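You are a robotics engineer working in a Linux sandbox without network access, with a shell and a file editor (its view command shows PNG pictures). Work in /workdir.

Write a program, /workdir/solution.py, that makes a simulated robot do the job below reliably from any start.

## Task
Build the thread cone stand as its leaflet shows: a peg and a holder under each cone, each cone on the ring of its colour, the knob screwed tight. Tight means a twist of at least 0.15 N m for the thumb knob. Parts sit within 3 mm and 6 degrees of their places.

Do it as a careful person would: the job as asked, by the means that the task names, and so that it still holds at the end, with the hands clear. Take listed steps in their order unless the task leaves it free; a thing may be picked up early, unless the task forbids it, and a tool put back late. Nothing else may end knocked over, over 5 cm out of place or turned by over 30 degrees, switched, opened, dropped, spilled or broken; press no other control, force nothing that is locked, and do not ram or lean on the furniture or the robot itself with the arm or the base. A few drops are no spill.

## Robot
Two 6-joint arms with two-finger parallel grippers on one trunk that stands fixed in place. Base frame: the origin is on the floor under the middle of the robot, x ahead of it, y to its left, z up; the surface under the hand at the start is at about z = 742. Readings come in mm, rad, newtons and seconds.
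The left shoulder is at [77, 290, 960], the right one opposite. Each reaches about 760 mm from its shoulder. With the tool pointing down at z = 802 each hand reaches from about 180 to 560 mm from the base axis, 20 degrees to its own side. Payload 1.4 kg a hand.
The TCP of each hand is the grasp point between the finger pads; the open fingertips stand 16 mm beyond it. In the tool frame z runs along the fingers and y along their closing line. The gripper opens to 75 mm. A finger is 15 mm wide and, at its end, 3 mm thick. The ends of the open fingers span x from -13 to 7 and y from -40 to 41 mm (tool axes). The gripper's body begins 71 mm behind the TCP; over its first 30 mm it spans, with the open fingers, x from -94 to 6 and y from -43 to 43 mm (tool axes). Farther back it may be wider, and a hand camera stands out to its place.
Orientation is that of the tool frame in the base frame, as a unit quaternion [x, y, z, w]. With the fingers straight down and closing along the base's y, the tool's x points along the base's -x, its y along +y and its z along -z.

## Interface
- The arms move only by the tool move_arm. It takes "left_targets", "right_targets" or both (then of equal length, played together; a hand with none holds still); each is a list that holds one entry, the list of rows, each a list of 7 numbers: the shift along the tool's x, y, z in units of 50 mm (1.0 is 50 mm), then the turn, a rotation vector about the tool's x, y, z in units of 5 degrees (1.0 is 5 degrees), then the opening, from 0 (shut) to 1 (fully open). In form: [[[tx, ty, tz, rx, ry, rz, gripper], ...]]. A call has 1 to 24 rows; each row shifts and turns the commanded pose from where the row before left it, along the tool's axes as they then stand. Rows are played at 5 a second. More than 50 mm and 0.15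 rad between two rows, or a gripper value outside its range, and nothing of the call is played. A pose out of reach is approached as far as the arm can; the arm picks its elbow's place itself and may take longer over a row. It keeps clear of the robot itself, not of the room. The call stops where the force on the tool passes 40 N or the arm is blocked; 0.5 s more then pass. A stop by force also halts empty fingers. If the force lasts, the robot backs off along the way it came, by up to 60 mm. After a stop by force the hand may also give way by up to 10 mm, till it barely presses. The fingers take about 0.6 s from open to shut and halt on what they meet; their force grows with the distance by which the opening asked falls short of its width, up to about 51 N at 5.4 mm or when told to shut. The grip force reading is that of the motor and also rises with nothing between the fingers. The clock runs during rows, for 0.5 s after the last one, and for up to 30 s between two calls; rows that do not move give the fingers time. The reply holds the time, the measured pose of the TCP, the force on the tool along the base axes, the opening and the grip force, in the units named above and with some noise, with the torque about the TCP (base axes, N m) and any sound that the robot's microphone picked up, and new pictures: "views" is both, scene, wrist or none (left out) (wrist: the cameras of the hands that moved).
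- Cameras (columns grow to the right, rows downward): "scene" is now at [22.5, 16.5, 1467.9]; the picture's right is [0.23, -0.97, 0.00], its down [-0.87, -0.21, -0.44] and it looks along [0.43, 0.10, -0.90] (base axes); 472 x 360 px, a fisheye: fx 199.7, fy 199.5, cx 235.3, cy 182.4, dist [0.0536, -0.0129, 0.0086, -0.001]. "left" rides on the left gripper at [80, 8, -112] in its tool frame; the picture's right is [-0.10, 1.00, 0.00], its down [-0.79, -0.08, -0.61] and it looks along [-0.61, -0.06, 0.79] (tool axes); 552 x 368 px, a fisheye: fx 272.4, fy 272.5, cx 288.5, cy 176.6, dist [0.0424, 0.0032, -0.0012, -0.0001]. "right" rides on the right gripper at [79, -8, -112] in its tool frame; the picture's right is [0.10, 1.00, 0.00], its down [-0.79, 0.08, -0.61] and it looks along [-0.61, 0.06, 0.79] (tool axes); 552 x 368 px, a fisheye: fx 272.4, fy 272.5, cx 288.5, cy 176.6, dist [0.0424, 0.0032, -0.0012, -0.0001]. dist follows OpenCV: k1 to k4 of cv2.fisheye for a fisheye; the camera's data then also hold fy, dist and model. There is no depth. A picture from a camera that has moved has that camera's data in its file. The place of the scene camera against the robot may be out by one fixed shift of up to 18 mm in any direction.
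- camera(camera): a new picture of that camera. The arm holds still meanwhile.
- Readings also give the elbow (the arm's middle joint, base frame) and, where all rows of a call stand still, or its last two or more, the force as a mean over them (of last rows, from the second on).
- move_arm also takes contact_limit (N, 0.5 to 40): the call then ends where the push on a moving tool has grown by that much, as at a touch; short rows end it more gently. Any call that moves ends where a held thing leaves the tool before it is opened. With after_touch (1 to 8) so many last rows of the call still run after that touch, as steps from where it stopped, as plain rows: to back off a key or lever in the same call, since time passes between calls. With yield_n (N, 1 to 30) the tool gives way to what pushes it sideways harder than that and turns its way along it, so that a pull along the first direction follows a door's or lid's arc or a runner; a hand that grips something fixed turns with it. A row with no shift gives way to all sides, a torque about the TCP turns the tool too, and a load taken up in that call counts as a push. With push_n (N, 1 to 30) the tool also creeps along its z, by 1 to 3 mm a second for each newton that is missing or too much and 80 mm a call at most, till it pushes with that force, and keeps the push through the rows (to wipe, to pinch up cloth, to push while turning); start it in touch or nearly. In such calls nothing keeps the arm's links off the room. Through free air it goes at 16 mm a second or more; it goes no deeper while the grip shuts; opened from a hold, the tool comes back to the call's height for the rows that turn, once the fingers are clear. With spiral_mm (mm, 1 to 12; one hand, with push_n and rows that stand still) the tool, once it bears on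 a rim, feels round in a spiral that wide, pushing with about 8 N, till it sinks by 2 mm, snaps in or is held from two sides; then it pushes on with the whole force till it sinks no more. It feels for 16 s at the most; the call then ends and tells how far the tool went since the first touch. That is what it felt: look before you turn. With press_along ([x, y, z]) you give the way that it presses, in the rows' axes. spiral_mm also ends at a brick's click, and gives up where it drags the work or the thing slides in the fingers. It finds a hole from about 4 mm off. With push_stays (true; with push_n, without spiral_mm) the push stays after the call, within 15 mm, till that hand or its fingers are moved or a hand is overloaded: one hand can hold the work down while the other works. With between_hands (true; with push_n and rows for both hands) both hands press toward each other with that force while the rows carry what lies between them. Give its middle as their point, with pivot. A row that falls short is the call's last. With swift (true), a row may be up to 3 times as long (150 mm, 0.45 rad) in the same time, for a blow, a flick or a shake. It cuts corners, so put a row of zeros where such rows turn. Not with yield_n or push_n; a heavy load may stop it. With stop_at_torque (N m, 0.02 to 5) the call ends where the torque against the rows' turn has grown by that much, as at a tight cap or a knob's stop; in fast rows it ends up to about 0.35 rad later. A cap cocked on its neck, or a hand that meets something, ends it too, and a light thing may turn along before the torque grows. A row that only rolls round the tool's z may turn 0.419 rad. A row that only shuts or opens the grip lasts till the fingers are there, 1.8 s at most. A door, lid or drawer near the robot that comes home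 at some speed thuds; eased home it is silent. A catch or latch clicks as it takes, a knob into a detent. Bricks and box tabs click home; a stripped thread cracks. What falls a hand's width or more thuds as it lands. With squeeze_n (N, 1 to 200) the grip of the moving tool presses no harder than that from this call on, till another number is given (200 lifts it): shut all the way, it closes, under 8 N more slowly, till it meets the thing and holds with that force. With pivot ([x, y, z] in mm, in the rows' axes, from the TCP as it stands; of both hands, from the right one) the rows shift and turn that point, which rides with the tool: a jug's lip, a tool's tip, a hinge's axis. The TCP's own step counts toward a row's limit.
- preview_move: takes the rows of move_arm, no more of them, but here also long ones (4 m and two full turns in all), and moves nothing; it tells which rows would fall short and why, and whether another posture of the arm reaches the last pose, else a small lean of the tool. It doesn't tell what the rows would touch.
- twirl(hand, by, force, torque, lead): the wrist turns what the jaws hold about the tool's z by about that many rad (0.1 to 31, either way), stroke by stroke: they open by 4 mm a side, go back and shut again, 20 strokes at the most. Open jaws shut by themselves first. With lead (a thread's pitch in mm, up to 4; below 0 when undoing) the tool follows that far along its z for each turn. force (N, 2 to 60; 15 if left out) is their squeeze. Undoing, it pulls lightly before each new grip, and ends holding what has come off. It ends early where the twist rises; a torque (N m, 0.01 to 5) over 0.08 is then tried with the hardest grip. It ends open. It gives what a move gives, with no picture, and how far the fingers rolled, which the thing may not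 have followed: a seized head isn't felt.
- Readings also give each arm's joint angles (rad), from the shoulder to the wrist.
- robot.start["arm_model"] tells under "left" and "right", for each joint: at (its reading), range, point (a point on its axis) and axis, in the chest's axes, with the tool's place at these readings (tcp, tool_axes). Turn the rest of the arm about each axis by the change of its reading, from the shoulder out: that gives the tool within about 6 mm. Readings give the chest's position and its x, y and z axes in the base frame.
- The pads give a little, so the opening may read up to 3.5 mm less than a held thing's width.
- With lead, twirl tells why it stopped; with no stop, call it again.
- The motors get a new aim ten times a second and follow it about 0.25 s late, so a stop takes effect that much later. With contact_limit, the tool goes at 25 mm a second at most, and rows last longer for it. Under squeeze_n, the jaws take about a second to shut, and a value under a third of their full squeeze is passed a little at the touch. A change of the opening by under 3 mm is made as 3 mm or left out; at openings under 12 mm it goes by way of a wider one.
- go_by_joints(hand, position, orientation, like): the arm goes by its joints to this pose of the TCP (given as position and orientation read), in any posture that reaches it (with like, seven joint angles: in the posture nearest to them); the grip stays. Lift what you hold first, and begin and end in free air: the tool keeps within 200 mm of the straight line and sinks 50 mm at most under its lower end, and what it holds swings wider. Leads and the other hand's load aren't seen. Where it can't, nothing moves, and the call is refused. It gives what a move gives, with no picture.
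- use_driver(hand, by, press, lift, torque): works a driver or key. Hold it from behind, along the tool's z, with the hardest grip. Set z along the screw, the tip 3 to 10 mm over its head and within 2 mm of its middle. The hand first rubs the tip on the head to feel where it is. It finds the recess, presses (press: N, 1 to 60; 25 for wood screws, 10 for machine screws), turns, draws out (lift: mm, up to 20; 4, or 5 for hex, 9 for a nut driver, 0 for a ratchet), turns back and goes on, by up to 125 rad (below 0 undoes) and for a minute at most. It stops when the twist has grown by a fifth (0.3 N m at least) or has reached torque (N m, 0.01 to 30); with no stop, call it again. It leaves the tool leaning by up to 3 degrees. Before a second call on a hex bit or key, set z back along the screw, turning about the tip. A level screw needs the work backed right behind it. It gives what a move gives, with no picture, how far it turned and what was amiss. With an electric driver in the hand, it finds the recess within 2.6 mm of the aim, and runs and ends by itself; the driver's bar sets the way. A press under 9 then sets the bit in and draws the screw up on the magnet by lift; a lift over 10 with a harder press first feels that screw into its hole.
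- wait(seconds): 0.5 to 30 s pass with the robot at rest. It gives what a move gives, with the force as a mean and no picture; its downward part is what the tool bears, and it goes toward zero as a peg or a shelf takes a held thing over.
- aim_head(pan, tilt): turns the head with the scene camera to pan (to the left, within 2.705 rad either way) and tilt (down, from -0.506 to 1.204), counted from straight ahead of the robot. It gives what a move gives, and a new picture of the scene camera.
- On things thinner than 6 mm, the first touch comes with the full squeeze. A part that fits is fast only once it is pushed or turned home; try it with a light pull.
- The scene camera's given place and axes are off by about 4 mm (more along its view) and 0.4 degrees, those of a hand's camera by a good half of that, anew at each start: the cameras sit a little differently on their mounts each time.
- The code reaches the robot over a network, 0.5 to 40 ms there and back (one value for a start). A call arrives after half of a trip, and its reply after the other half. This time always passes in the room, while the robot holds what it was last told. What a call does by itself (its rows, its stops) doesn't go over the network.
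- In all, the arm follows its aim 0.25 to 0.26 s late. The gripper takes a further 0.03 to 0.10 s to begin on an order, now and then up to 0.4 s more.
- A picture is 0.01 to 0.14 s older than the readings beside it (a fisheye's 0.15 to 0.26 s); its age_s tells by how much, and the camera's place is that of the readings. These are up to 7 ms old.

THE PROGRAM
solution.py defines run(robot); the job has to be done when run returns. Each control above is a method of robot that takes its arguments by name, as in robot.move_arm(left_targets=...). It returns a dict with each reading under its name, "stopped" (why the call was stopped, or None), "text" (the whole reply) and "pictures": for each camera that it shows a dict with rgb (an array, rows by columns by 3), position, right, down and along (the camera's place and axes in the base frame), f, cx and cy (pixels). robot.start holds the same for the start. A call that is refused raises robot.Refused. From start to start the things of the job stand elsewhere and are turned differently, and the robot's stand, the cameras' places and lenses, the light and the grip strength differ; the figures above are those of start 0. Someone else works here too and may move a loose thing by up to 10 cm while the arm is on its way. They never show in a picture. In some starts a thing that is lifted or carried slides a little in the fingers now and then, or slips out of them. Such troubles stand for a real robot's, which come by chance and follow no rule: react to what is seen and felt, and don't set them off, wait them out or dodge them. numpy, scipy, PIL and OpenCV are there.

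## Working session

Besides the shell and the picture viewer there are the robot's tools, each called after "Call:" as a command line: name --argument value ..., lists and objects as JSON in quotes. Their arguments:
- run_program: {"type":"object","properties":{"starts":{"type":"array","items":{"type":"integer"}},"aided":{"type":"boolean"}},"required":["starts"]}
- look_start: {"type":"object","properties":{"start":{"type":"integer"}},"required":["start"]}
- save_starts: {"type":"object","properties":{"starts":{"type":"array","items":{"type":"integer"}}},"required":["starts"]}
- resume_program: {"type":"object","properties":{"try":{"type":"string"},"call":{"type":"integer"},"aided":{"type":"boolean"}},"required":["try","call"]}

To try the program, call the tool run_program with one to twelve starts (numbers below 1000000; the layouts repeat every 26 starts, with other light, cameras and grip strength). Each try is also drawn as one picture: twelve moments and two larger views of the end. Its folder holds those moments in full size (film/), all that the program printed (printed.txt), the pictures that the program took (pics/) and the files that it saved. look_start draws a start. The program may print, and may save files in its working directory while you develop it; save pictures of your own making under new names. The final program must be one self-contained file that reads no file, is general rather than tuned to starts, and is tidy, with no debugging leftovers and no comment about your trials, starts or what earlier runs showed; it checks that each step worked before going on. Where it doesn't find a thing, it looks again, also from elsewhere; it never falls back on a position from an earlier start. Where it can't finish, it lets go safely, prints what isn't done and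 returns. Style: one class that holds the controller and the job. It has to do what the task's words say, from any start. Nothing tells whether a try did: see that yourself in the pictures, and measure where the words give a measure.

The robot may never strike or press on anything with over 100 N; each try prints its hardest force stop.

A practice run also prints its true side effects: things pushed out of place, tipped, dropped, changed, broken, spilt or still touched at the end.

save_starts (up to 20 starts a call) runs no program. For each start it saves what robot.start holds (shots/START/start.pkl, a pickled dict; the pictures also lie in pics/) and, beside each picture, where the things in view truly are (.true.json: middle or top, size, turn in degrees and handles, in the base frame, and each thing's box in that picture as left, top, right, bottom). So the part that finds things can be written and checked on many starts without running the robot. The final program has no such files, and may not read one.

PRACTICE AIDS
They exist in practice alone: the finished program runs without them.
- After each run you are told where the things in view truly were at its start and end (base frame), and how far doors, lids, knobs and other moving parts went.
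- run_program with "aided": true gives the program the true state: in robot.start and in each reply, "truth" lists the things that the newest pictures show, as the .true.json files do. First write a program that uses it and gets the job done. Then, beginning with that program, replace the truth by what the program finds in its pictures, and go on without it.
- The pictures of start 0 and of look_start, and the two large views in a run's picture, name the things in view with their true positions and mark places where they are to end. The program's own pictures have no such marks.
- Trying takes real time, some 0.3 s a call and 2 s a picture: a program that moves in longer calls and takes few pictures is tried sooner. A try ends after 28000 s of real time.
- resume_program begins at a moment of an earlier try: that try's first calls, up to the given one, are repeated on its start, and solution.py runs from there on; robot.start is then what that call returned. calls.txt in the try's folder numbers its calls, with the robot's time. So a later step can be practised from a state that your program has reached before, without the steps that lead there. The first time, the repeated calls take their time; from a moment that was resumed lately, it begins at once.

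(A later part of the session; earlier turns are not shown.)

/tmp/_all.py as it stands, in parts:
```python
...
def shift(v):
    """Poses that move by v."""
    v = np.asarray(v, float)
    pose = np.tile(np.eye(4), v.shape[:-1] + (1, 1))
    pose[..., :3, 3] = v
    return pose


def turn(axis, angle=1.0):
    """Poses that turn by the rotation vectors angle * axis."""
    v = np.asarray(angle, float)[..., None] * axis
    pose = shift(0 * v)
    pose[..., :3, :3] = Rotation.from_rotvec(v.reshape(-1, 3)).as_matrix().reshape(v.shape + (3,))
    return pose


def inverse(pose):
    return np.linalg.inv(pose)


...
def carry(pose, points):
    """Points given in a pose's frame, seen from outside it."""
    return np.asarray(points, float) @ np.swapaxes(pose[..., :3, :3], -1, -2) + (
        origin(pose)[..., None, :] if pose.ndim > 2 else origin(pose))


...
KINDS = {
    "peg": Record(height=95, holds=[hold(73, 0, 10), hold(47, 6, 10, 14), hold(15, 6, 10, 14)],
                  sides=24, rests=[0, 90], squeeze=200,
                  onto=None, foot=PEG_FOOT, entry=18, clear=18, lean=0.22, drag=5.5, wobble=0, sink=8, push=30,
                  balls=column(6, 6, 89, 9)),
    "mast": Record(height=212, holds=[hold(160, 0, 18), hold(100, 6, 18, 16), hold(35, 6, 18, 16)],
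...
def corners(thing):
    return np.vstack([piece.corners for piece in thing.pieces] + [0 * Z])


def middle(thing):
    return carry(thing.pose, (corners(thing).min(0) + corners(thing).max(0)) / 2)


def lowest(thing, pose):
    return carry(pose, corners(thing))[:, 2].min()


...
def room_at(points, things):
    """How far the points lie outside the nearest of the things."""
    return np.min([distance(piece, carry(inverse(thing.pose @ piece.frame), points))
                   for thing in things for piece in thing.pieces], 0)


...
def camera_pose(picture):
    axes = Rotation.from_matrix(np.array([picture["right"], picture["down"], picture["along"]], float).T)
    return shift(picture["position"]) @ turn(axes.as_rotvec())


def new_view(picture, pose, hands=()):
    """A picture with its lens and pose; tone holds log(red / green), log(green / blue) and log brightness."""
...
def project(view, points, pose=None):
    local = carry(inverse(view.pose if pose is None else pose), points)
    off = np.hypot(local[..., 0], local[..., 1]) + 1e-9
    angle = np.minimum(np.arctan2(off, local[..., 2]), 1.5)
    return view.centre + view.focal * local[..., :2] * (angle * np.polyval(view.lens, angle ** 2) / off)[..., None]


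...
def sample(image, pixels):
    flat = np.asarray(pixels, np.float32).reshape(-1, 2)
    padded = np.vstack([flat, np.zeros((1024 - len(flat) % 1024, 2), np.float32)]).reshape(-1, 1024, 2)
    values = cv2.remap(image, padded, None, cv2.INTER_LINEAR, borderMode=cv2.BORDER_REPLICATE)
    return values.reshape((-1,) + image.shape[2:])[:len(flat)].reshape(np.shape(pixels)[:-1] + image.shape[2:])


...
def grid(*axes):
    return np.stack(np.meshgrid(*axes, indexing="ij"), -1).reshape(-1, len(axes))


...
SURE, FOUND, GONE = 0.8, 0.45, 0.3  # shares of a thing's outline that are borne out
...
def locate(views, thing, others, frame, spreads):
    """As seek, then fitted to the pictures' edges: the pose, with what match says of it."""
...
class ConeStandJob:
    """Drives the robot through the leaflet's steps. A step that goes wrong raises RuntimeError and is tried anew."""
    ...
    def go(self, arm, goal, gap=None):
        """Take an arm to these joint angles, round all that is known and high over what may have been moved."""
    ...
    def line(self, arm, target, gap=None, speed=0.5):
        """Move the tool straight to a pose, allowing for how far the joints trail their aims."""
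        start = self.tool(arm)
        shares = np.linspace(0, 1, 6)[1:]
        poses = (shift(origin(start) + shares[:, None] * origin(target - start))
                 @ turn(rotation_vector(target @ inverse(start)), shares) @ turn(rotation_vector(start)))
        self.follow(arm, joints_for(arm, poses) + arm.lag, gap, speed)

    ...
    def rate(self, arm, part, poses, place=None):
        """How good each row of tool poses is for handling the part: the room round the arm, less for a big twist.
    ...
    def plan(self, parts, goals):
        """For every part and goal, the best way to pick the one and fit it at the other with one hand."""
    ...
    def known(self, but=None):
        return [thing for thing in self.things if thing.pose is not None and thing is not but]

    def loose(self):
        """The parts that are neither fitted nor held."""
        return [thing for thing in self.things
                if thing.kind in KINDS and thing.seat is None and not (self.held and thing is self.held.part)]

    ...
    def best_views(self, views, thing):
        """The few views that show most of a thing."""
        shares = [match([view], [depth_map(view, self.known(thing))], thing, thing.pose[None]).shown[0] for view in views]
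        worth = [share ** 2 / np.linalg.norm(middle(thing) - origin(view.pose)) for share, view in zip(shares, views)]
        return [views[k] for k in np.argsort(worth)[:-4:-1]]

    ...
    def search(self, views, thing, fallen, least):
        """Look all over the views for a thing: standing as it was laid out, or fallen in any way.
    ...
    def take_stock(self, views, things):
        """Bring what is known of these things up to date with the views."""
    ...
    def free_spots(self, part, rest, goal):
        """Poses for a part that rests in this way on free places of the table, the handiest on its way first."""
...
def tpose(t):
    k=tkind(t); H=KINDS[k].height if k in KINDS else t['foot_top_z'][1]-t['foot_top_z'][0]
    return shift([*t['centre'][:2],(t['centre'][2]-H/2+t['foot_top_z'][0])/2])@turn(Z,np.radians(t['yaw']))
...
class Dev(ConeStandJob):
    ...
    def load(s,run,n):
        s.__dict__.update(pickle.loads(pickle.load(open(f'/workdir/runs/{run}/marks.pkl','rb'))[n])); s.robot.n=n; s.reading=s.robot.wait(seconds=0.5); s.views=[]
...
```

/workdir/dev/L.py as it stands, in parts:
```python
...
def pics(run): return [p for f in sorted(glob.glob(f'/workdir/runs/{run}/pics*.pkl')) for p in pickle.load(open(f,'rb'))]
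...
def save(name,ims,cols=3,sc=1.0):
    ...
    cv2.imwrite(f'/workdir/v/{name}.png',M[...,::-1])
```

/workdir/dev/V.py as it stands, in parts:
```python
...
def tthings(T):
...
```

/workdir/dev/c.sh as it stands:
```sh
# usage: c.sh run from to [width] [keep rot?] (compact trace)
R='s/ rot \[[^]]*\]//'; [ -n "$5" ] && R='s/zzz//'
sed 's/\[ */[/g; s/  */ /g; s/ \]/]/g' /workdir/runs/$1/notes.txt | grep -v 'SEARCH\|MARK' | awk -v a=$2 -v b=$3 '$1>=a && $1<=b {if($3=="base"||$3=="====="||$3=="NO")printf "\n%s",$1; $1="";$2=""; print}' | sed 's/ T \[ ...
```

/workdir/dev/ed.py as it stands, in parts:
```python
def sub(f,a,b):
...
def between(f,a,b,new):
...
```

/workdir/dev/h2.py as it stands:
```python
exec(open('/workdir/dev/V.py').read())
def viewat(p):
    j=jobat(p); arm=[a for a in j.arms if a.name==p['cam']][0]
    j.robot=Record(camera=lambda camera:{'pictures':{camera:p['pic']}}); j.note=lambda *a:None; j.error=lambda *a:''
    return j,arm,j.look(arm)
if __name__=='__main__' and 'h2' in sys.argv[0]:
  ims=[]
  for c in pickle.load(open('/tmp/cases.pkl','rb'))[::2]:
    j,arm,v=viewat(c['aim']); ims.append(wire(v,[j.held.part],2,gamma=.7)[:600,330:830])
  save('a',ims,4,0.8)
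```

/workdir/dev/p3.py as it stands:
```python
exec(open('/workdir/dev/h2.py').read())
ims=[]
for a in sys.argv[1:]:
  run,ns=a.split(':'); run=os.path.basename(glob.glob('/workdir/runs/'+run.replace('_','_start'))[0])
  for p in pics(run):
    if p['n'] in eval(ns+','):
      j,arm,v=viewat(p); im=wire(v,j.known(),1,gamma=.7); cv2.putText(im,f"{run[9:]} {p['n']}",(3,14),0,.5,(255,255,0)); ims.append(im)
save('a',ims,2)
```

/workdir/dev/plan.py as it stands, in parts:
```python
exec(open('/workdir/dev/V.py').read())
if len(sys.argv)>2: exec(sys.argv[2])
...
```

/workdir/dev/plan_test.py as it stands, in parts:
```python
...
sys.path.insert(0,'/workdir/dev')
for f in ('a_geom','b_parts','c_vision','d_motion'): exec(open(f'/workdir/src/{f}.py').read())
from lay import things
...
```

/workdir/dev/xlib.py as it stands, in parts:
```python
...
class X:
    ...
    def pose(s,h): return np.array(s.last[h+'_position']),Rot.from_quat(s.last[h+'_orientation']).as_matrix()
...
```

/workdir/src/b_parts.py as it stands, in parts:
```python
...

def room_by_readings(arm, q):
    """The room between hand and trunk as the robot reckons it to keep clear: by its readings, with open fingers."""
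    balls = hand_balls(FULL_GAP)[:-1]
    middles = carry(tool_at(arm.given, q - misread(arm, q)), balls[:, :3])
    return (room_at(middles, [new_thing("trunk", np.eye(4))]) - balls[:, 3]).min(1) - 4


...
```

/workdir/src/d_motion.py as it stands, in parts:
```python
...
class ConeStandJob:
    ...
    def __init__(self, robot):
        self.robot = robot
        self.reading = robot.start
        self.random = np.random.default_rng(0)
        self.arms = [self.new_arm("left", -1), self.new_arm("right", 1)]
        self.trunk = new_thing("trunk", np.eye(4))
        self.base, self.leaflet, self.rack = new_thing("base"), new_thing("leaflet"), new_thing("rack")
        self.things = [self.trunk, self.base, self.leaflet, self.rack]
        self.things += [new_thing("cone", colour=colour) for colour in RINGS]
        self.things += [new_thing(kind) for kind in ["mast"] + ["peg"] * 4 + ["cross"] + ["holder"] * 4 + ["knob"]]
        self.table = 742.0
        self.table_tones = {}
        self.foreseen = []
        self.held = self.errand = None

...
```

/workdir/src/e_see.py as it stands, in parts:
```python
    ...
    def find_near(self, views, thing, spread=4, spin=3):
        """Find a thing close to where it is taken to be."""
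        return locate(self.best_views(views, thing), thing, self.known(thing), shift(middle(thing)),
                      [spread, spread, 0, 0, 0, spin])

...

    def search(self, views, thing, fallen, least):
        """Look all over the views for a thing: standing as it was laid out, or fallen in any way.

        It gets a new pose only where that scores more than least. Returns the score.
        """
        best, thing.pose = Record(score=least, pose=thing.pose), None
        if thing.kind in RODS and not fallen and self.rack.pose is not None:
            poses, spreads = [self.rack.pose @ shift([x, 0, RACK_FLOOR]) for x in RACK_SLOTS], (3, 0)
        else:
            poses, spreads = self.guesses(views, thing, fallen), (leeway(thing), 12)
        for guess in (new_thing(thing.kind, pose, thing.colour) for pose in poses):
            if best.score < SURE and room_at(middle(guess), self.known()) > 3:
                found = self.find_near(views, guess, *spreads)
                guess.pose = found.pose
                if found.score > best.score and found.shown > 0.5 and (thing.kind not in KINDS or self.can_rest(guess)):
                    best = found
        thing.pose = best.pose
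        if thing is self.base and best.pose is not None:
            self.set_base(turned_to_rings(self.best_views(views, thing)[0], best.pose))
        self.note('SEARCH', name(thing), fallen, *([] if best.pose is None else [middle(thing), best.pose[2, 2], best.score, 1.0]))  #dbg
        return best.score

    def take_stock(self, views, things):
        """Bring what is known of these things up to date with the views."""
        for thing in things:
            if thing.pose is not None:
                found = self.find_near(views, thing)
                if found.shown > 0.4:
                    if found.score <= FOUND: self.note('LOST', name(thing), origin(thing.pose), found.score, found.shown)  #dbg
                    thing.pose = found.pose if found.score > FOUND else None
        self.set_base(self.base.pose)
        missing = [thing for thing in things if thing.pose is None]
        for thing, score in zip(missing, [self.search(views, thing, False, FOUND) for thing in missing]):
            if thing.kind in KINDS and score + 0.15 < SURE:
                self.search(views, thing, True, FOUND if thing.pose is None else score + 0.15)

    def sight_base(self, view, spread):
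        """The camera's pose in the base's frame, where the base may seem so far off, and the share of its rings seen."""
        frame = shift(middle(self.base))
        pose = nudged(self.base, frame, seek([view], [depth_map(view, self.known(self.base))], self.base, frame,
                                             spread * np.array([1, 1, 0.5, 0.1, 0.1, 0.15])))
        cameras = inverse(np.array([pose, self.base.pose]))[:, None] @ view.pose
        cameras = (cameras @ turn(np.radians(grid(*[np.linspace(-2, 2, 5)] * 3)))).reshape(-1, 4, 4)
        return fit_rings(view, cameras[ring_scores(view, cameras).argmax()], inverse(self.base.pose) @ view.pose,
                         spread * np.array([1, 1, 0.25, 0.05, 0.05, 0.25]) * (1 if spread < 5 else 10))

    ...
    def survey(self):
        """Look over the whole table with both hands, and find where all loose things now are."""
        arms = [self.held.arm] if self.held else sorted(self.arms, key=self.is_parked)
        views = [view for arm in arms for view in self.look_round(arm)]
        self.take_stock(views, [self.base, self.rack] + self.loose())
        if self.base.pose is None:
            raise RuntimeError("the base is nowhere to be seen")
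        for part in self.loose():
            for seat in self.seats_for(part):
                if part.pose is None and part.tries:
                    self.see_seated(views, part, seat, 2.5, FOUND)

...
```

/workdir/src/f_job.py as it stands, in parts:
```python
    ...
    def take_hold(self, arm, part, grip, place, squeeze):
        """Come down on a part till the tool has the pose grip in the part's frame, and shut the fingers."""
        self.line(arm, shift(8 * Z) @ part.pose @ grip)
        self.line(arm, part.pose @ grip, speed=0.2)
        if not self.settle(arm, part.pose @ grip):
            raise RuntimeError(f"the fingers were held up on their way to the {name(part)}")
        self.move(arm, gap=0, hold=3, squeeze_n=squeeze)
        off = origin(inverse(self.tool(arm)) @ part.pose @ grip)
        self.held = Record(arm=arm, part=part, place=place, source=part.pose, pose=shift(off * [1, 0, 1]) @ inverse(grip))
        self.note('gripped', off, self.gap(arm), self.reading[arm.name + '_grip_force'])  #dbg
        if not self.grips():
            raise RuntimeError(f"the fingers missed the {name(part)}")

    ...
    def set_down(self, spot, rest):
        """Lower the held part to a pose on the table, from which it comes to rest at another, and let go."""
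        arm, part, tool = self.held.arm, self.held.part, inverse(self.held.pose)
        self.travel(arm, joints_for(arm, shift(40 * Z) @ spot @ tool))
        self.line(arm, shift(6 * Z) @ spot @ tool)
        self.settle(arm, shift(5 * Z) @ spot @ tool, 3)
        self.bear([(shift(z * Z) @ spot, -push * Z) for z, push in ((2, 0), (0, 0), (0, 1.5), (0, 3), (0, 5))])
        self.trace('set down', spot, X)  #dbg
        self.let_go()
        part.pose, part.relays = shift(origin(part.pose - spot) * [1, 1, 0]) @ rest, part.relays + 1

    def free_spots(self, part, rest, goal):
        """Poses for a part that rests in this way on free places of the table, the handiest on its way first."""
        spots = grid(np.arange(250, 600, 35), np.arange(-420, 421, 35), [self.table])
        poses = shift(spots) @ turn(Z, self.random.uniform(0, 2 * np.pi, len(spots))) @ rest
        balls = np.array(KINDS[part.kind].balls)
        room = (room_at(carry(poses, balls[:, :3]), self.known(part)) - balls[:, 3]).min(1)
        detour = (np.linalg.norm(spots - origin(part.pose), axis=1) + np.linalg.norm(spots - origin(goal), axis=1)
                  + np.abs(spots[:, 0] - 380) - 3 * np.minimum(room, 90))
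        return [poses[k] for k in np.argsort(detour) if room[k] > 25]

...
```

View /workdir/v/a.png

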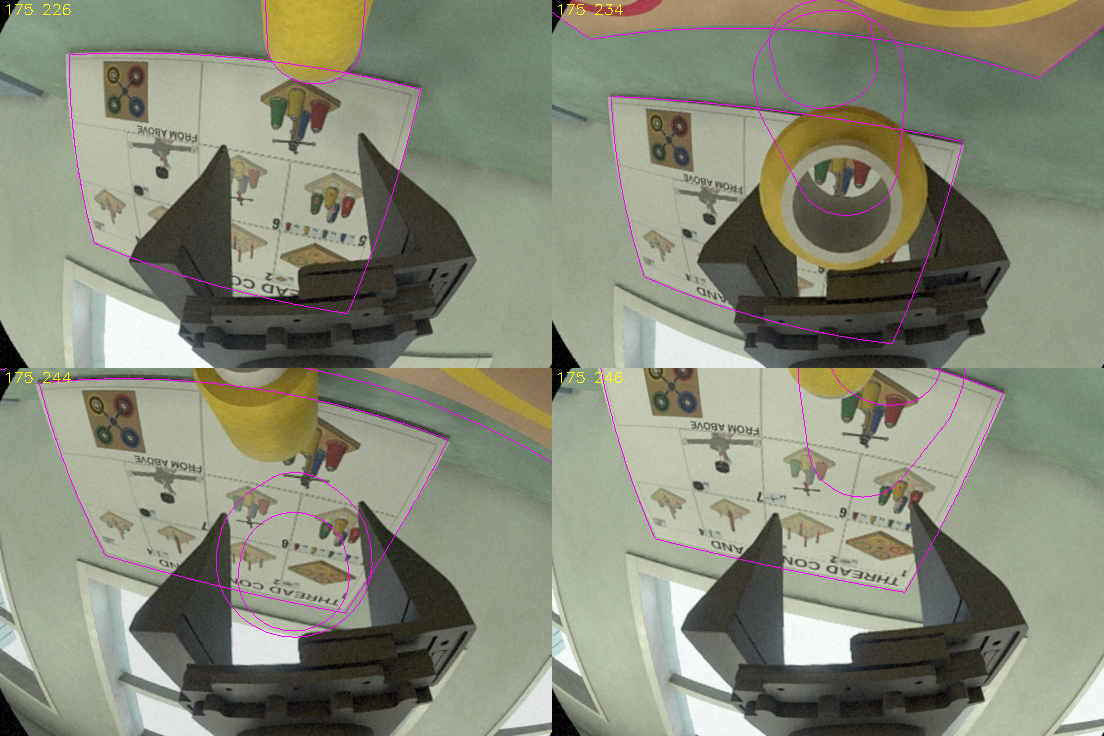

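```bash
cd /workdir; sh dev/c.sh 041_start175 482 505 170 1; sh dev/c.sh 041_start156 182 218 170; grep 'SEARCH\|LOST' runs/041_start156/notes.txt | awk '$1>180' | grep holder | cut -c1-120; rm -f v/a.png; python dev/p3.py 041_175:490,491,492,499,501 041_158:272
```

```text
482 NO BASE 0.00 0.04; VERIFY red cone 0.00 [-3.3 -0.4 -0.3] 0.82 0.85 true [-1.7 3 0] tilt 0 base [465 -47 762] 82; RELAY green cone left [509.2 -197.1 772] [223 -190.5 772] -50.81 93 96.00; inspect [-0.5 -0.4 0.3] 0.79 0.91 err [-0.1 -0.3 0.4] tilt 96/96; gripped [-1.7 -1.8 -3.5] 41.90 15.40; hold [1.3 -0.6 -0.3] [0.1 -0 -0] 0.71 0.64 err [-2.5 -2.3 2.1] tilt 94.7/95 -> [-2.4 -2.5 3.5] tilt 94.7/95 gap 41.90; set down [-2.6 1.8 1.1] rot [0.9 0.2 -0] F [-3 3.8 5.9]; TEXT ['heard: thud'];
501 ===== green cone right 65.00 24.63 [220.5 -188.6 772] green; inspect [-2.4 1 0.4] 0.00 1.00 err [172.6 833.3 738.5] tilt 96/96; TROUBLE the green cone is no longer where it was;
 VERIFY red cone 0.00 [-4.2 -7.9 -9.3] 0.28 1.00 true [957 -515.9 -797] tilt 96 base [362 84 755] -97; REPORT co2 co2 red cone:MISSING co3 pe6 pe4 pe3 pe1 cr5 ho4 ho3 ho3 ho5 kn3;
182 ===== yellow cone right 35.00 43.97 [399.4 -94.5 742] yellow; inspect [0 0.9 0.1] 0.80 0.73 err [-2.4 1.7 0] tilt 0/0; gripped [-1.6 0.4 -0] 44.50 19.30; hold [0.4 -0.1 -0.6] [0.2 -0 -0] 0.91 0.99 err [-0.9 0.4 0.7] tilt 1.7/1 -> [-0.6 0.7 0.1] tilt 1.7/1 gap 44.50; TROUBLE injected drop; TEXT ['heard: thud']; TROUBLE dropped; LOST holder [278.5 -115.8 742] 0.00 1.00; VERIFY red cone 0.00 [-4.7 -8.1 -9.8] 0.29 1.00 true [957 -515.9 -797] tilt 96 base [362 84 755] -97; REPORT co2 co3 red cone:MISSING co3 pe5 pe4 pe4 pe3 cr4 ho240 ho3 ho3 ho4 kn4; RELAY blue cone right [500.2 -105.3 772] [479.9 -119.8 772] 20.46 93 96.00;
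 218  503.5 LOST holder [ 278.5 -115.8  742. ] 0.00 1.00
 218  503.5 SEARCH holder False
 218  503.5 SEARCH holder True [732.1 411.9 756. ] -1.00 0.63 1.00
```

View /workdir/v/a.png

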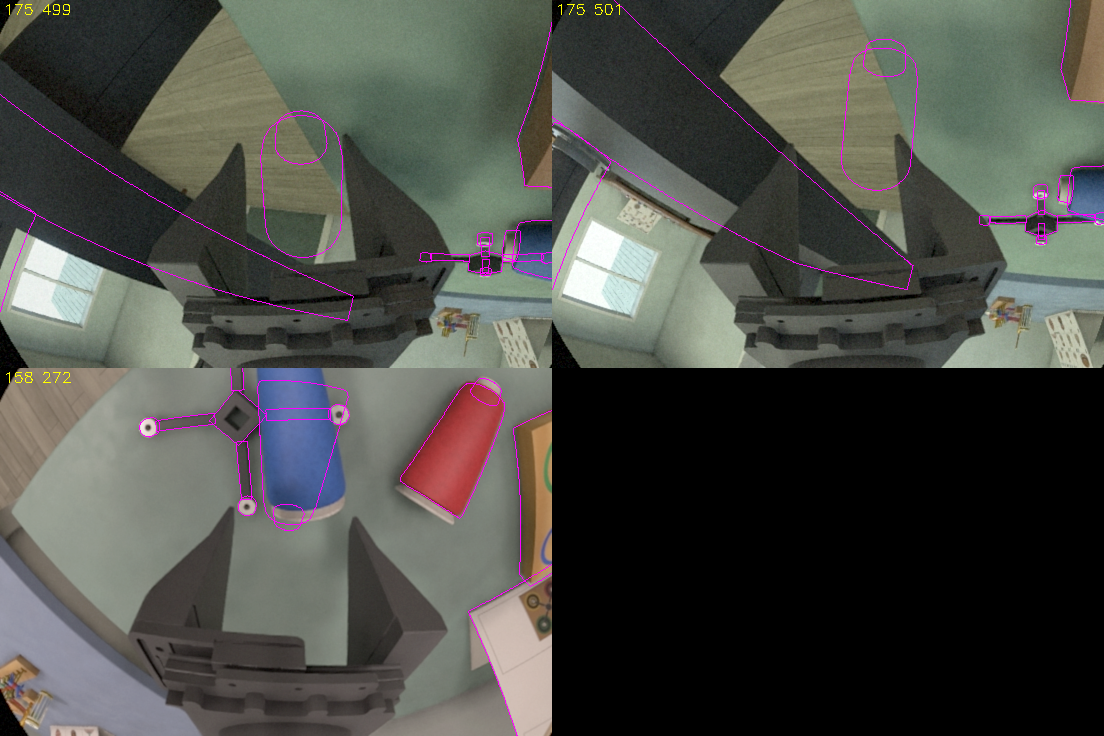

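```bash
cd /workdir; ls shots | head -40 | tr '\n' ' '; ls shots/0 shots/0/pics; cat dev/lay.py; cat dev/L.py; sed -n 40,80p dev/V.py; cat dev/pl.sh dev/q10.py
```

```text
0 1 10 11 12 13 14 15 16 17 18 19 2 20 21 22 23 24 25 3 4 5 6 7 8 9 shots/0:
pics
start.pkl

shots/0/pics:
000_left.json
000_left.png
000_left.true.json
000_right.json
000_right.png
000_right.true.json
000_scene.json
000_scene.png
000_scene.true.json
import json,pickle,numpy as np
def things(s):
    out={}
    for c in ('scene','left','right'):
        for t in json.load(open(f'/workdir/shots/{s}/pics/000_{c}.true.json'))['things']:
            out[(t['name'],tuple(t['centre']))]=t
    return list(out.values())
if __name__=='__main__':
  for s in range(26):
    d=pickle.load(open(f'/workdir/shots/{s}/start.pkl','rb'))
    T=things(s)
    print('---',s,len(T),'L',d['left_position'],'R',d['right_position'],d['head pan, tilt'])
    short={'cone stand base':'base','spool peg':'peg','cone holder':'hold','square mast':'mast','thread guide cross':'cross','thumb knob':'knob'}
    o=[]
    for t in sorted(T,key=lambda t:t['name']):
        n=short.get(t['name'],t['name'].split()[0])
        c=t['centre']
        o.append(f"{n}({c[0]:.0f},{c[1]:.0f}"+(f",z{t['foot_top_z'][0]:.0f},y{t['yaw']:.0f}" if n in('base','mast','cross') else '')+(f",T{t['tilt']}" if t['tilt'] else '')+")")
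    print(' '.join(o))
import sys,os,time,pickle,glob
os.environ.setdefault('OMP_NUM_THREADS','1')
_src=''.join(open(f).read() for f in sorted(glob.glob('/workdir/src/[a-f]_*.py')))+open('/workdir/dev/aided.py').read()
open('/tmp/_all.py','w').write(_src); exec(compile(_src,'/tmp/_all.py','exec'))
def pics(run): return [p for f in sorted(glob.glob(f'/workdir/runs/{run}/pics*.pkl')) for p in pickle.load(open(f,'rb'))]
def jobat(p):
    j=ConeStandJob.__new__(ConeStandJob); j.__dict__.update(pickle.loads(p['state'])); j.reading=p['reading']; j.note=lambda *a:print(*a)
    for a in j.arms: a.drift=getattr(a,'drift',np.zeros(3))
    for t in j.things: t.pieces=SHAPES[t.kind]; t.marks=EDGE_MARKS[t.kind]
    return j
def save(name,ims,cols=3,sc=1.0):
    ims=[cv2.resize(np.ascontiguousarray(i),None,fx=sc,fy=sc,interpolation=cv2.INTER_CUBIC if sc>=1 else cv2.INTER_AREA) for i in ims]
    h=max(i.shape[0] for i in ims); w=max(i.shape[1] for i in ims); M=np.zeros(((len(ims)+cols-1)//cols*h,cols*w,3),np.uint8)
    for k,i in enumerate(ims): M[k//cols*h:k//cols*h+i.shape[0],k%cols*w:k%cols*w+i.shape[1]]=i
    cv2.imwrite(f'/workdir/v/{name}.png',M[...,::-1])
    v=new_view(d['pic'],d['pose'],ref); T=tthings(d['truth'])
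    if not any(t.kind=='rack' for t in T):
        m=[t for t in T if t.kind=='mast']
        if m: T.append(new_thing('rack',m[0].pose@shift([-97.5,0,-6])))
    T.append(new_thing('trunk',np.eye(4)))
    if d['tool'] is not None: T.append(Record(kind='hand',pose=d['tool'],pieces=hand_pieces(d['gap'])))
    for t in T: t.depths=depths(origin(v.pose),v.cells,[t])
    return v,T
def dots(j,view,thing,r=None,out=260,pose=None):
    pose=thing.pose if pose is None else pose
    line=outline(view,thing,pose[None]); others=depth_map(view,j.known(thing)); wide=1.5*line.pixel
    inner=project(view,line.points-np.minimum(wide,line.depth)[:,None]*line.outward); outer=project(view,line.points+wide[:,None]*line.outward)
    shown=in_picture(view,outer)&(np.minimum(at_cells(others,inner),at_cells(others,outer))>line.away-4-2*wide)
    a,b=sample(view.tone,inner),sample(view.tone,outer); lk=likeness(a,line.tints); ct=np.minimum((((a-b)/[0.13,0.13,0.35])**2).sum(1),1)
    u=project(view,line.points); c=(u.min(0)+u.max(0))/2; r=r or np.ptp(u,axis=0).max()/2+10; sc=out/2/r
    img=cv2.warpAffine((255*(view.rgb/255.)**.7).astype(np.uint8),np.array([[sc,0,out/2-sc*c[0]],[0,sc,out/2-sc*c[1]]]),(out,out),flags=cv2.INTER_CUBIC)
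    for p,s,l,k in zip(u,shown,lk,ct):
        cv2.circle(img,tuple(np.round(((p-c)*sc+out/2)*16).astype(int).tolist()),20,(128,128,128) if not s else (255,0,255) if l<.5 else (0,255,255) if k<.5 else (255,255,255),-1,cv2.LINE_AA,4)
    return img
cd /workdir; python dev/plan.py "range(0,13)" "$1" > /tmp/p1.txt 2>&1 & python dev/plan.py "range(13,26)" "$1" > /tmp/p2.txt 2>&1; wait
cat /tmp/p1.txt /tmp/p2.txt | python -c "import sys,re; print(*[chr(32).join(w for w in l.split() if not re.fullmatch(r'..[LR]-?[0-9]+(.1[0-9].)?|F[LR].*/([2-9][0-9]|1..)',w)) for l in sys.stdin],sep='; ')"
import sys; argv=sys.argv[:]; sys.argv=sys.argv[:1]
exec(open('/workdir/dev/plan.py').read())
if len(argv)>2: exec(argv[2])
out=[]
for seed in eval(argv[1]):
    rng=np.random.default_rng(seed); kind='cone'; j=mk(seed%26); t0=time.time()
    for k in list(KINDS)[:list(KINDS).index(kind)+1]:
        ps=[t for t in j.things if t.kind==k]; ps=[ps[i] for i in rng.permutation(len(ps))]
        for t in ps[:rng.integers(len(ps))] if k==kind else ps:
            s=j.seats_for(t); t.seat=max(s,key=lambda s:(j.base.pose@s)[0,3]); t.home=True
    j.set_base(j.base.pose); part=ps[-1]; rest=list(resting_poses(part,True))[1]
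    pts=np.vstack([corners(part),(part.pieces[0].corners[32:64]+part.pieces[0].corners[64:96])/2])
    free=lambda P:room_at(carry(P,pts),j.known(part)).min()>0
    while True:
        P=shift([*origin(part.pose)[:2],j.table])@turn(Z,rng.uniform(0,6.3))@shift([rng.uniform(0,90),0,0])@rest
        if free(P): break
    apex=carry(P,287*Z); sg=rng.choice([-1,1])
    for _ in range(int(rng.uniform(0,160))):
        Q=about(apex,turn(Z,sg/230))@P
        if not free(Q): break
        P=Q
    part.pose=P; m0=middle(part)[:2].round(); near=min(j.known(part),key=lambda t:room_at(carry(P,pts),[t]).min())
    if m0[0]<150: continue
    for t in ps[:-1]: t.home=True
    plan=j.plan; loose=j.loose; j.loose=lambda:[part]
    try:
        k=0
        while not part.home and k<30: j.next_step(); k+=1
        out.append('+'+''.join(x[9:]+'>' for x in j.o if 'RELAY' in x and '(' in x))
    except RuntimeError as e: out.append(f"FAIL{seed}{m0}{P[:2,2]}{near.kind}{room_at(carry(P,pts),[near]).min():.0f}r{part.relays}")
print(*out,flush=True)
```

```bash
cd /workdir; cat > dev/r2.py <<'E'
exec(open('/workdir/dev/V.py').read())
ims=[]
for s in range(0,26):
    d=pickle.load(open(f'/workdir/shots/{s}/start.pkl','rb')); pic=d['pictures']['scene']; v=new_view(pic,camera_pose(pic))
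    T=tthings(laythings(s)); z=min(t.pose[2,3] for t in T if t.kind=='base')
    xs=np.arange(1000,50,-6); ys=np.arange(800,-800,-8); G=grid(xs,ys,[z])
    im=sample(pic['rgb'].astype(np.float32),project(v,G)).reshape(len(xs),len(ys),3).astype(np.uint8).copy()
    for x in (250,600): cv2.line(im,(0,(1000-x)//6),(200,(1000-x)//6),(255,0,255))
    for y in (-420,420): cv2.line(im,((800-y)//8,0),((800-y)//8,200),(255,0,255))
    cv2.putText(im,str(s),(3,14),0,.5,(255,255,0)); ims.append(im)
    P=np.vstack([carry(t.pose,corners(t)) for t in T if t.kind!='leaflet']); print(s,P[:,0].min().round(),P[:,0].max().round(),P[:,1].min().round(),P[:,1].max().round(),end='; ')
save('a',ims,7)
E
rm -f v/a.png; python dev/r2.py
```

```text
0 188.0 741.0 -326.0 471.0; 1 246.0 645.0 -533.0 333.0; 2 249.0 672.0 -425.0 391.0; 3 187.0 618.0 -580.0 220.0; 4 251.0 643.0 -408.0 459.0; 5 225.0 660.0 -572.0 258.0; 6 233.0 684.0 -514.0 391.0; 7 174.0 585.0 -402.0 351.0; 8 203.0 675.0 -485.0 398.0; 9 210.0 650.0 -560.0 360.0; 10 235.0 654.0 -397.0 475.0; 11 140.0 545.0 -339.0 478.0; 12 239.0 689.0 -220.0 598.0; 13 232.0 725.0 -256.0 529.0; 14 188.0 638.0 -537.0 298.0; 15 249.0 615.0 -296.0 475.0; 16 236.0 733.0 -369.0 451.0; 17 229.0 647.0 -316.0 458.0; 18 284.0 723.0 -377.0 488.0; 19 272.0 708.0 -429.0 424.0; 20 219.0 621.0 -314.0 403.0; 21 199.0 728.0 -384.0 434.0; 22 208.0 582.0 -385.0 453.0; 23 211.0 657.0 -567.0 326.0; 24 148.0 566.0 -421.0 486.0; 25 220.0 738.0 -272.0 523.0; 
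```

View /workdir/v/a.png

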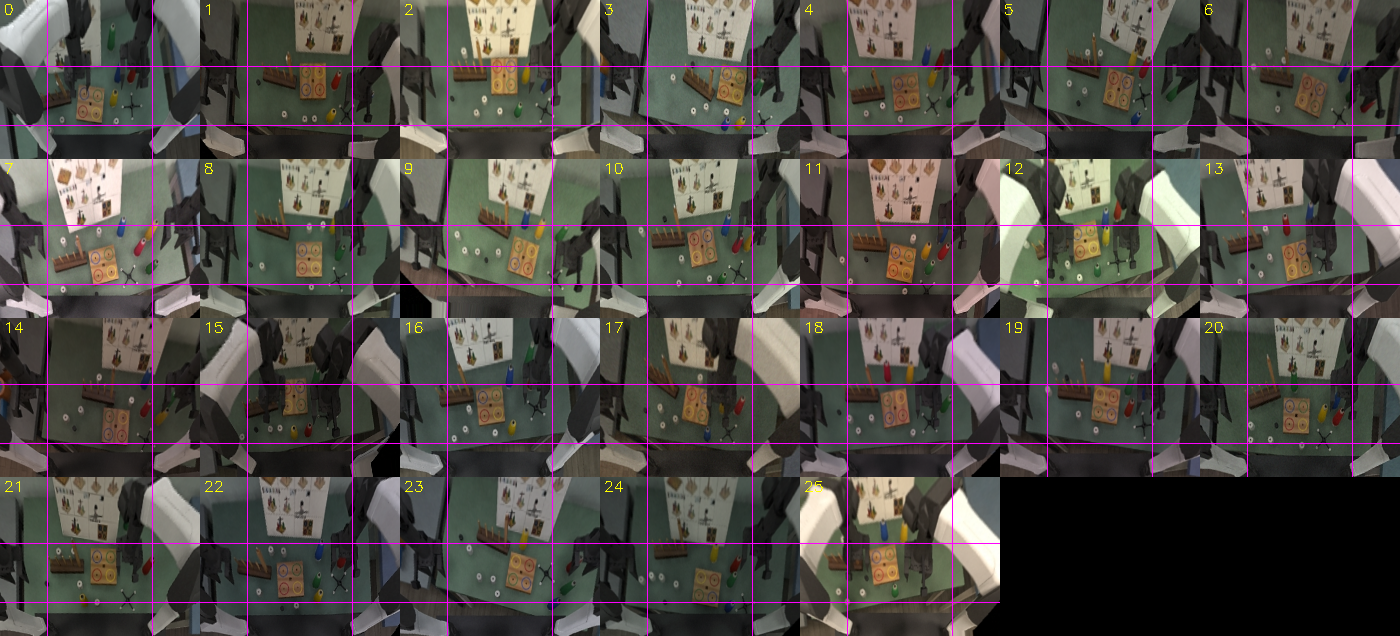

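```bash
cd /workdir; cp -r src dev/src_041; cat dev/ed.py; cat dev/plan.py
```

```text
def sub(f,a,b):
    f='/workdir/'+(f if '/' in f else 'src/'+f+'.py'); s=open(f).read(); assert s.count(a)==1,(f,a,s.count(a)); open(f,'w').write(s.replace(a,b,1))
def between(f,a,b,new):
    f='/workdir/'+(f if '/' in f else 'src/'+f+'.py'); s=open(f).read(); i=s.index(a); j=s.index(b,i+1) if b else len(s); open(f,'w').write(s[:i]+new+s[j:])
exec(open('/workdir/dev/V.py').read())
if len(sys.argv)>2: exec(sys.argv[2])
class P(ConeStandJob):
    def note(s,*a):
        if a[0]=='=====': s.o.append(f"{a[1].split()[-1][:2]}{a[2][0].upper()}{a[3]:.0f}"+(f"[{a[4]:.0f}]" if a[4]<5 else ""))
        if a[0]=='===== FINISH': s.o.append(f'F{a[2][0].upper()}{a[3]:.0f}/{a[4]:.0f}')
        if a[0]=='RELAY': s.o.append(f"RELAY-{a[1][:3]}{a[-1]:.0f}")
    def pick(s,arm,part,grip,place):
        lifts = shift(np.outer(np.linspace(0, hover_height(part), 4), Z))
        r=s.clearance(arm,joints_for(arm,lifts@part.pose@grip),place.gap,ignore=[part]).min()
        if r<15: s.o[-1]+=f"({r:.0f})"
        s.held=Record(arm=arm,part=part,place=place,pose=inverse(grip))
    def fit(s,seat):
        s.held.part.seat=seat; s.held.part.home=not(s.held.part.kind=='knob' or s.held.part.kind=='peg' and s.held.pose[2,2]>-.8); s.set_base(s.base.pose); s.held=None
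    def hover_over(s,arm,part,grip,place): part.home=True; raise KeyError
    def finish(s,part):
        try: ConeStandJob.finish(s,part)
        except KeyError: pass
    def set_down(s,spot,rest): s.held.part.pose=rest; s.held.part.relays+=1; s.held=None
def mk(n,cls=P):
    st=pickle.load(open(f'/workdir/shots/{n}/start.pkl','rb')); j=cls(Record(start=st)); j.o=[]
    T=tthings(laythings(n)); j.base=[t for t in T if t.kind=='base'][0]; j.table=j.base.pose[2,3]
    if not any(t.kind=='rack' for t in T): T.append(new_thing('rack',[t for t in T if t.kind=='mast'][0].pose@shift([-100,0,-6])))
    j.rack=[t for t in T if t.kind=='rack'][0]
    j.leaflet.pose=shift([-8,-5,j.table-742])@pickle.load(open('/workdir/dev/leaflets.pkl','rb'))[n]
    j.things=[j.trunk,j.leaflet]+T; return j
if 'plan' in sys.argv[0]:
 for n in eval(sys.argv[1]):
    j=mk(n)
    try:
        k=0
        while j.undone() and k<50: j.next_step(); k+=1
    except RuntimeError as e: j.o.append(str(e))
    print(n,*j.o,flush=True)
```

```bash
cd /workdir; cat > /tmp/e.py <<'E'
exec(open('/workdir/dev/ed.py').read())
sub('d_motion',"""        self.table_tones = {}
""","""        self.table_tones = {}
        self.worktop = None
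""")
sub('e_see',"""            raise RuntimeError("the base is nowhere to be seen")
""","""            raise RuntimeError("the base is nowhere to be seen")
        self.worktop = self.worktop or footprint(self.known(self.trunk))
""")
sub('b_parts',"""def room_by_readings(arm, q):""",'''def footprint(things):
    """The convex area that the things span on the table."""
    return ConvexHull(np.vstack([carry(thing.pose, corners(thing))[:, :2] for thing in things]))


def room_in(area, points):
    """How far the points lie inside the area, seen from above."""
    return -(points[..., :2] @ area.equations[:, :2].T + area.equations[:, 2]).max(-1)


def room_by_readings(arm, q):''')
between('f_job',"    def free_spots(","        detour =",'''    def free_spots(self, part, rest, goal):
        """Poses for a part that rests in this way on free places among the things, the handiest on its way first."""
        spots = grid(np.arange(250, 600, 35), np.arange(-420, 421, 35), [self.table])
        poses = shift(spots) @ turn(Z, self.random.uniform(0, 2 * np.pi, len(spots))) @ rest
        balls = np.array(KINDS[part.kind].balls)
        middles = carry(poses, balls[:, :3])
        room = (np.minimum(room_at(middles, self.known(part)), room_in(self.worktop, middles) + 35) - balls[:, 3]).min(1)
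''')
sub('f_job','''        """Lower the held part to a pose on the table, from which it comes to rest at another, and let go."""
        arm, part, tool = self.held.arm, self.held.part, inverse(self.held.pose)
''','''        """Lower the held part to a pose on the table, from which it comes to rest at another, and let go.

        Where it has turned in the fingers by more than the hand can make up for, it is set down as it hangs.
        """
        arm, part, tool = self.held.arm, self.held.part, inverse(self.held.pose)
        if np.isinf(self.rate(arm, part, shift(np.outer([6, 40], Z)) @ spot @ tool, self.held.place)):
            hanging = spot @ self.held.grip @ self.held.pose
            spot = shift((lowest(part, spot) - lowest(part, hanging)) * Z) @ hanging
''')
sub('f_job',"""        self.held = Record(arm=arm, part=part, place=place, source=part.pose, pose=shift(off * [1, 0, 1]) @ inverse(grip))
""","""        self.held = Record(arm=arm, part=part, place=place, grip=grip, source=part.pose,
                           pose=shift(off * [1, 0, 1]) @ inverse(grip))
""")
sub('dev/plan.py',"j.things=[j.trunk,j.leaflet]+T; return j","j.things=[j.trunk,j.leaflet]+T; j.worktop=footprint(j.known(j.trunk)); return j")
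E
python /tmp/e.py; time sh dev/pl.sh pass
```

```text
0; 1 hoL50(7) RELAY-gre0; 2 RELAY-red0; 3; 4 RELAY-blu0; 5 RELAY-hol0(8) peL50(9); 6 peL50(9); 7 RELAY-kno0(12); 8 hoR-10(8) RELAY-blu0; 9 hoL50(7); 10; 11 RELAY-hol0(12); 12 hoR45[-57]; 13; 14 peL50(9); 15 peL-10(7); 16; 17; 18 RELAY-gre0; 19; 20; 21; 22 hoL10(8) knL-10(6); 23; 24 hoR50(7); 25
real	2m25.369s
user	4m18.762s
sys	0m7.975s
```

```bash
cd /workdir; python dev/plan.py "[12,5,7,11]" "room_in=lambda a,p:1000+0*p[...,0]" & python dev/plan.py "[12]" pass; wait; python dev/o.py '0[34]*' | grep -P '^(38|64|90|116|142) ' | cut -c1-400
```

```text
12 peL30 peL20 peL50 FL10/32 peL10 maL30 hoL45 hoR45 hoL45 hoR45[-57] coL50 coR35 coR65 coR60 crL30 knL30 FL30/67
12 peL30 peL20 peL50 FL10/32 peL10 maL30 hoL45 hoR45 hoL45 hoR45[-57] coL50 coR35 coR65 coR60 crL30 knL30 FL30/67
5 RELAY-hol0(8) peL35 peL50(9) FR10/33 peL35 peL30 maL45 hoR20 hoR45 hoL40 hoL45 coR20 coR10 coR35 coR35 crR10 knR20 FR20/78
7 RELAY-kno0(12) peL20 peL0 peL10 peL50 FL10/33 maL20 hoR40 hoL40 hoL-20(14) hoL45 coR10 coR20 coR35 coR0 crR20 knR20 FR35/75
11 RELAY-hol0(12) peL0 peL50 FR10/33 peL0 peL10 maL20 hoL45 hoR45 hoL45 hoR40 coR20 coR10 coR10 coR35 crR-20 knL20 FL30/76
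90 55:peL20 84:peL30 117:peL20 149:peL-10(V-4/-0 s0.87) 178:maL30 205:hoL45(I0.00) [207 the holder is no longer where it was] 229:hoL45 257:hoR45 287:hoL40 321:hoR45(sc-57) 354:blL50 380:yeR35(I0.53) 400:grR60 419:reR60 439:crL30 466:knR45!!~! 550:FknL30
142 54:peL30 87:peL20 121:peL50 149:FpeL10(V7/10 s0.86) 169:peL10 199:maL30 222:hoL45 246:hoR45 277:hoL45 308:hoR45(sc-57) 337:blL50 361:yeR35 386:grR65 409:reR60 433:crL30 460:knL30 489:FknL30
```

```bash
cd /workdir; cat > dev/r3.py <<'E'
# redo searches for lying cones offline: r3.py RUNGLOB [code]
exec(open('/workdir/dev/h2.py').read())
if len(sys.argv)>2: exec(sys.argv[2])
for d in sorted(glob.glob('/workdir/runs/'+sys.argv[1])):
    run=os.path.basename(d); P=pics(run); o=[]
    ev=sorted({(int(l.split()[0]),l.split()[3]) for l in open(d+'/notes.txt') if 'cone True [' in l})
    for n,col in ev:
        ps=[p for p in P if p['n']<=n and p['cam']!='scene'][-10:]; views=[viewat(p)[2] for p in ps]; j=viewat(ps[-1])[0]
        T={t['name']:t for p in ps for t in p['truth']}; t=[t for k,t in T.items() if col in k][0]
        part=[x for x in j.things if x.colour==col][0]
        for x in j.loose():
            if x.kind=='cone' and (n,x.colour) in ev: x.pose=None
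        t0=time.time(); sc=j.search(views,part,True,FOUND)
        if part.pose is None: o.append(f'{n}{col[0]}:none'); continue
        e=middle(part)-carry(j.base.pose@inverse(tpose(T['cone stand base'])),t['centre'])
        o.append(f"{n}{col[0]}:{sc:.2f} e{np.linalg.norm(e):.0f} t{np.degrees(np.arccos(part.pose[2,2])):.0f}/{t['tilt']} {time.time()-t0:.0f}s;")
    print(run[9:],*o,flush=True)
E
(python dev/r3.py '041_start15[68]' & python dev/r3.py '041_start1[67]*'; wait)
```

```text
156 110b:0.91 e2 t96/96 11s; 145g:0.74 e2 t96/96 12s; 218y:0.89 e4 t96/96 12s;
163 191b:0.90 e2 t96/96 11s; 228y:0.89 e1 t96/96 12s; 264r:0.95 e2 t96/96 11s; 353y:0.92 e0 t96/96 10s;
158 114b:0.50 e25 t96/88 12s; 189y:0.85 e1 t96/96 12s; 270r:0.80 e0 t96/96 12s; 300b:0.48 e27 t96/88 12s; 334b:0.59 e27 t96/88 11s; 368b:none 442r:0.65 e1 t96/96 18s;
175 112y:0.59 e16 t96/77 19s; 147r:0.91 e0 t96/96 12s; 186g:0.91 e1 t96/96 12s; 186r:0.91 e0 t96/96 12s; 224b:0.86 e1 t96/96 13s; 268y:0.86 e1 t96/96 12s; 293y:0.86 e2 t96/96 13s; 322y:0.85 e3 t96/96 12s;
```

```bash
cd /workdir; cat > /tmp/v1.py <<'E'
def find_near(self, views, thing, spread=4, spin=3):
    prop = 0.5*spin * (abs(thing.pose[2, 2]) < 0.5)
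    return locate(self.best_views(views, thing), thing, self.known(thing), shift(middle(thing)), [spread, spread, prop, prop, prop, spin])
ConeStandJob.find_near=find_near
E
(python dev/r3.py '041_start15[68]' "exec(open('/tmp/v1.py').read())" & python dev/r3.py '041_start1[67]*' "exec(open('/tmp/v1.py').read())"; wait)
```

```text
156 110b:0.92 e7 t95/96 11s; 145g:0.73 e3 t94/96 12s; 218y:0.92 e5 t92/96 12s;
163 191b:0.90 e3 t97/96 12s; 228y:0.91 e2 t96/96 11s; 264r:0.97 e8 t97/96 12s; 353y:0.94 e4 t96/96 11s;
158 114b:0.85 e4 t84/88 10s; 189y:0.87 e3 t96/96 12s; 270r:0.83 e4 t97/96 12s; 300b:0.83 e8 t85/88 10s; 334b:0.83 e2 t86/88 10s; 368b:0.87 e2 t87/89 10s; 442r:0.65 e2 t95/96 19s;
175 112y:0.70 e6 t80/77 19s; 147r:0.93 e0 t98/96 12s; 186g:0.92 e2 t97/96 11s; 186r:0.92 e9 t95/96 13s; 224b:0.86 e1 t94/96 12s; 268y:0.87 e1 t96/96 12s; 293y:0.86 e2 t96/96 12s; 322y:0.84 e3 t96/96 11s;
```

```bash
cd /workdir; cat > /tmp/e.py <<'E'
exec(open('/workdir/dev/ed.py').read())
sub('e_see',"def find_near(self, views, thing, spread=4, spin=3):","def find_near(self, views, thing, spread=4, spin=3, askew=0):")
sub('e_see',"[spread, spread, 0, 0, 0, spin])","[spread, spread, askew, askew, askew, spin])")
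sub('e_see','''    def search(self, views, thing, fallen, least):
        """Look all over the views for a thing: standing as it was laid out, or fallen in any way.
''','''    def search(self, views, thing, least, fallen=False, askew=0):
        """Look all over the views for a thing: standing as it was laid out, or fallen, and then maybe propped askew.
''')
sub('e_see',"found = self.find_near(views, guess, *spreads)","found = self.find_near(views, guess, *spreads, askew)")
between('e_see',"        for thing, score in zip(missing,","    def sight_base",'''        for thing, score in zip(missing, [self.search(views, thing, FOUND) for thing in missing]):
            least = FOUND if thing.pose is None else score + 0.15
            for askew in (0, 6):
                if thing.kind in KINDS and least < SURE:
                    least = self.search(views, thing, least, fallen=True, askew=askew) + 0.1

''')
sub('dev/r3.py',"sc=j.search(views,part,True,FOUND)","S=[0]; j.note=lambda *a:S.append(a[-2] if len(a)>4 else 0); j.take_stock(views,[part]); sc=S[-1]")
E
python /tmp/e.py; grep -n 'search(' src/*.py; (python dev/r3.py '041_start158' & python dev/r3.py '041_start175'; wait)
```

```text
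src/e_see.py:80:    def search(self, views, thing, least, fallen=False, askew=0):
src/e_see.py:112:        for thing, score in zip(missing, [self.search(views, thing, FOUND) for thing in missing]):
src/e_see.py:116:                    least = self.search(views, thing, least, fallen=True, askew=askew) + 0.1
175 112y:0.73 e20 t96/77 42s; 147r:0.92 e0 t96/96 17s; 186g:0.91 e1 t96/96 16s; 186r:0.91 e0 t96/96 17s; 224b:0.86 e1 t96/96 16s; 268y:0.86 e1 t96/96 18s; 293y:0.86 e2 t96/96 16s; 322y:0.84 e3 t96/96 16s;
158 114b:0.86 e4 t84/88 28s; 189y:0.85 e1 t96/96 16s; 270r:0.80 e0 t96/96 23s; 300b:0.81 e8 t85/88 26s; 334b:0.83 e2 t86/88 27s; 368b:0.82 e2 t86/89 28s; 442r:0.79 e7 t96/96 38s;
```

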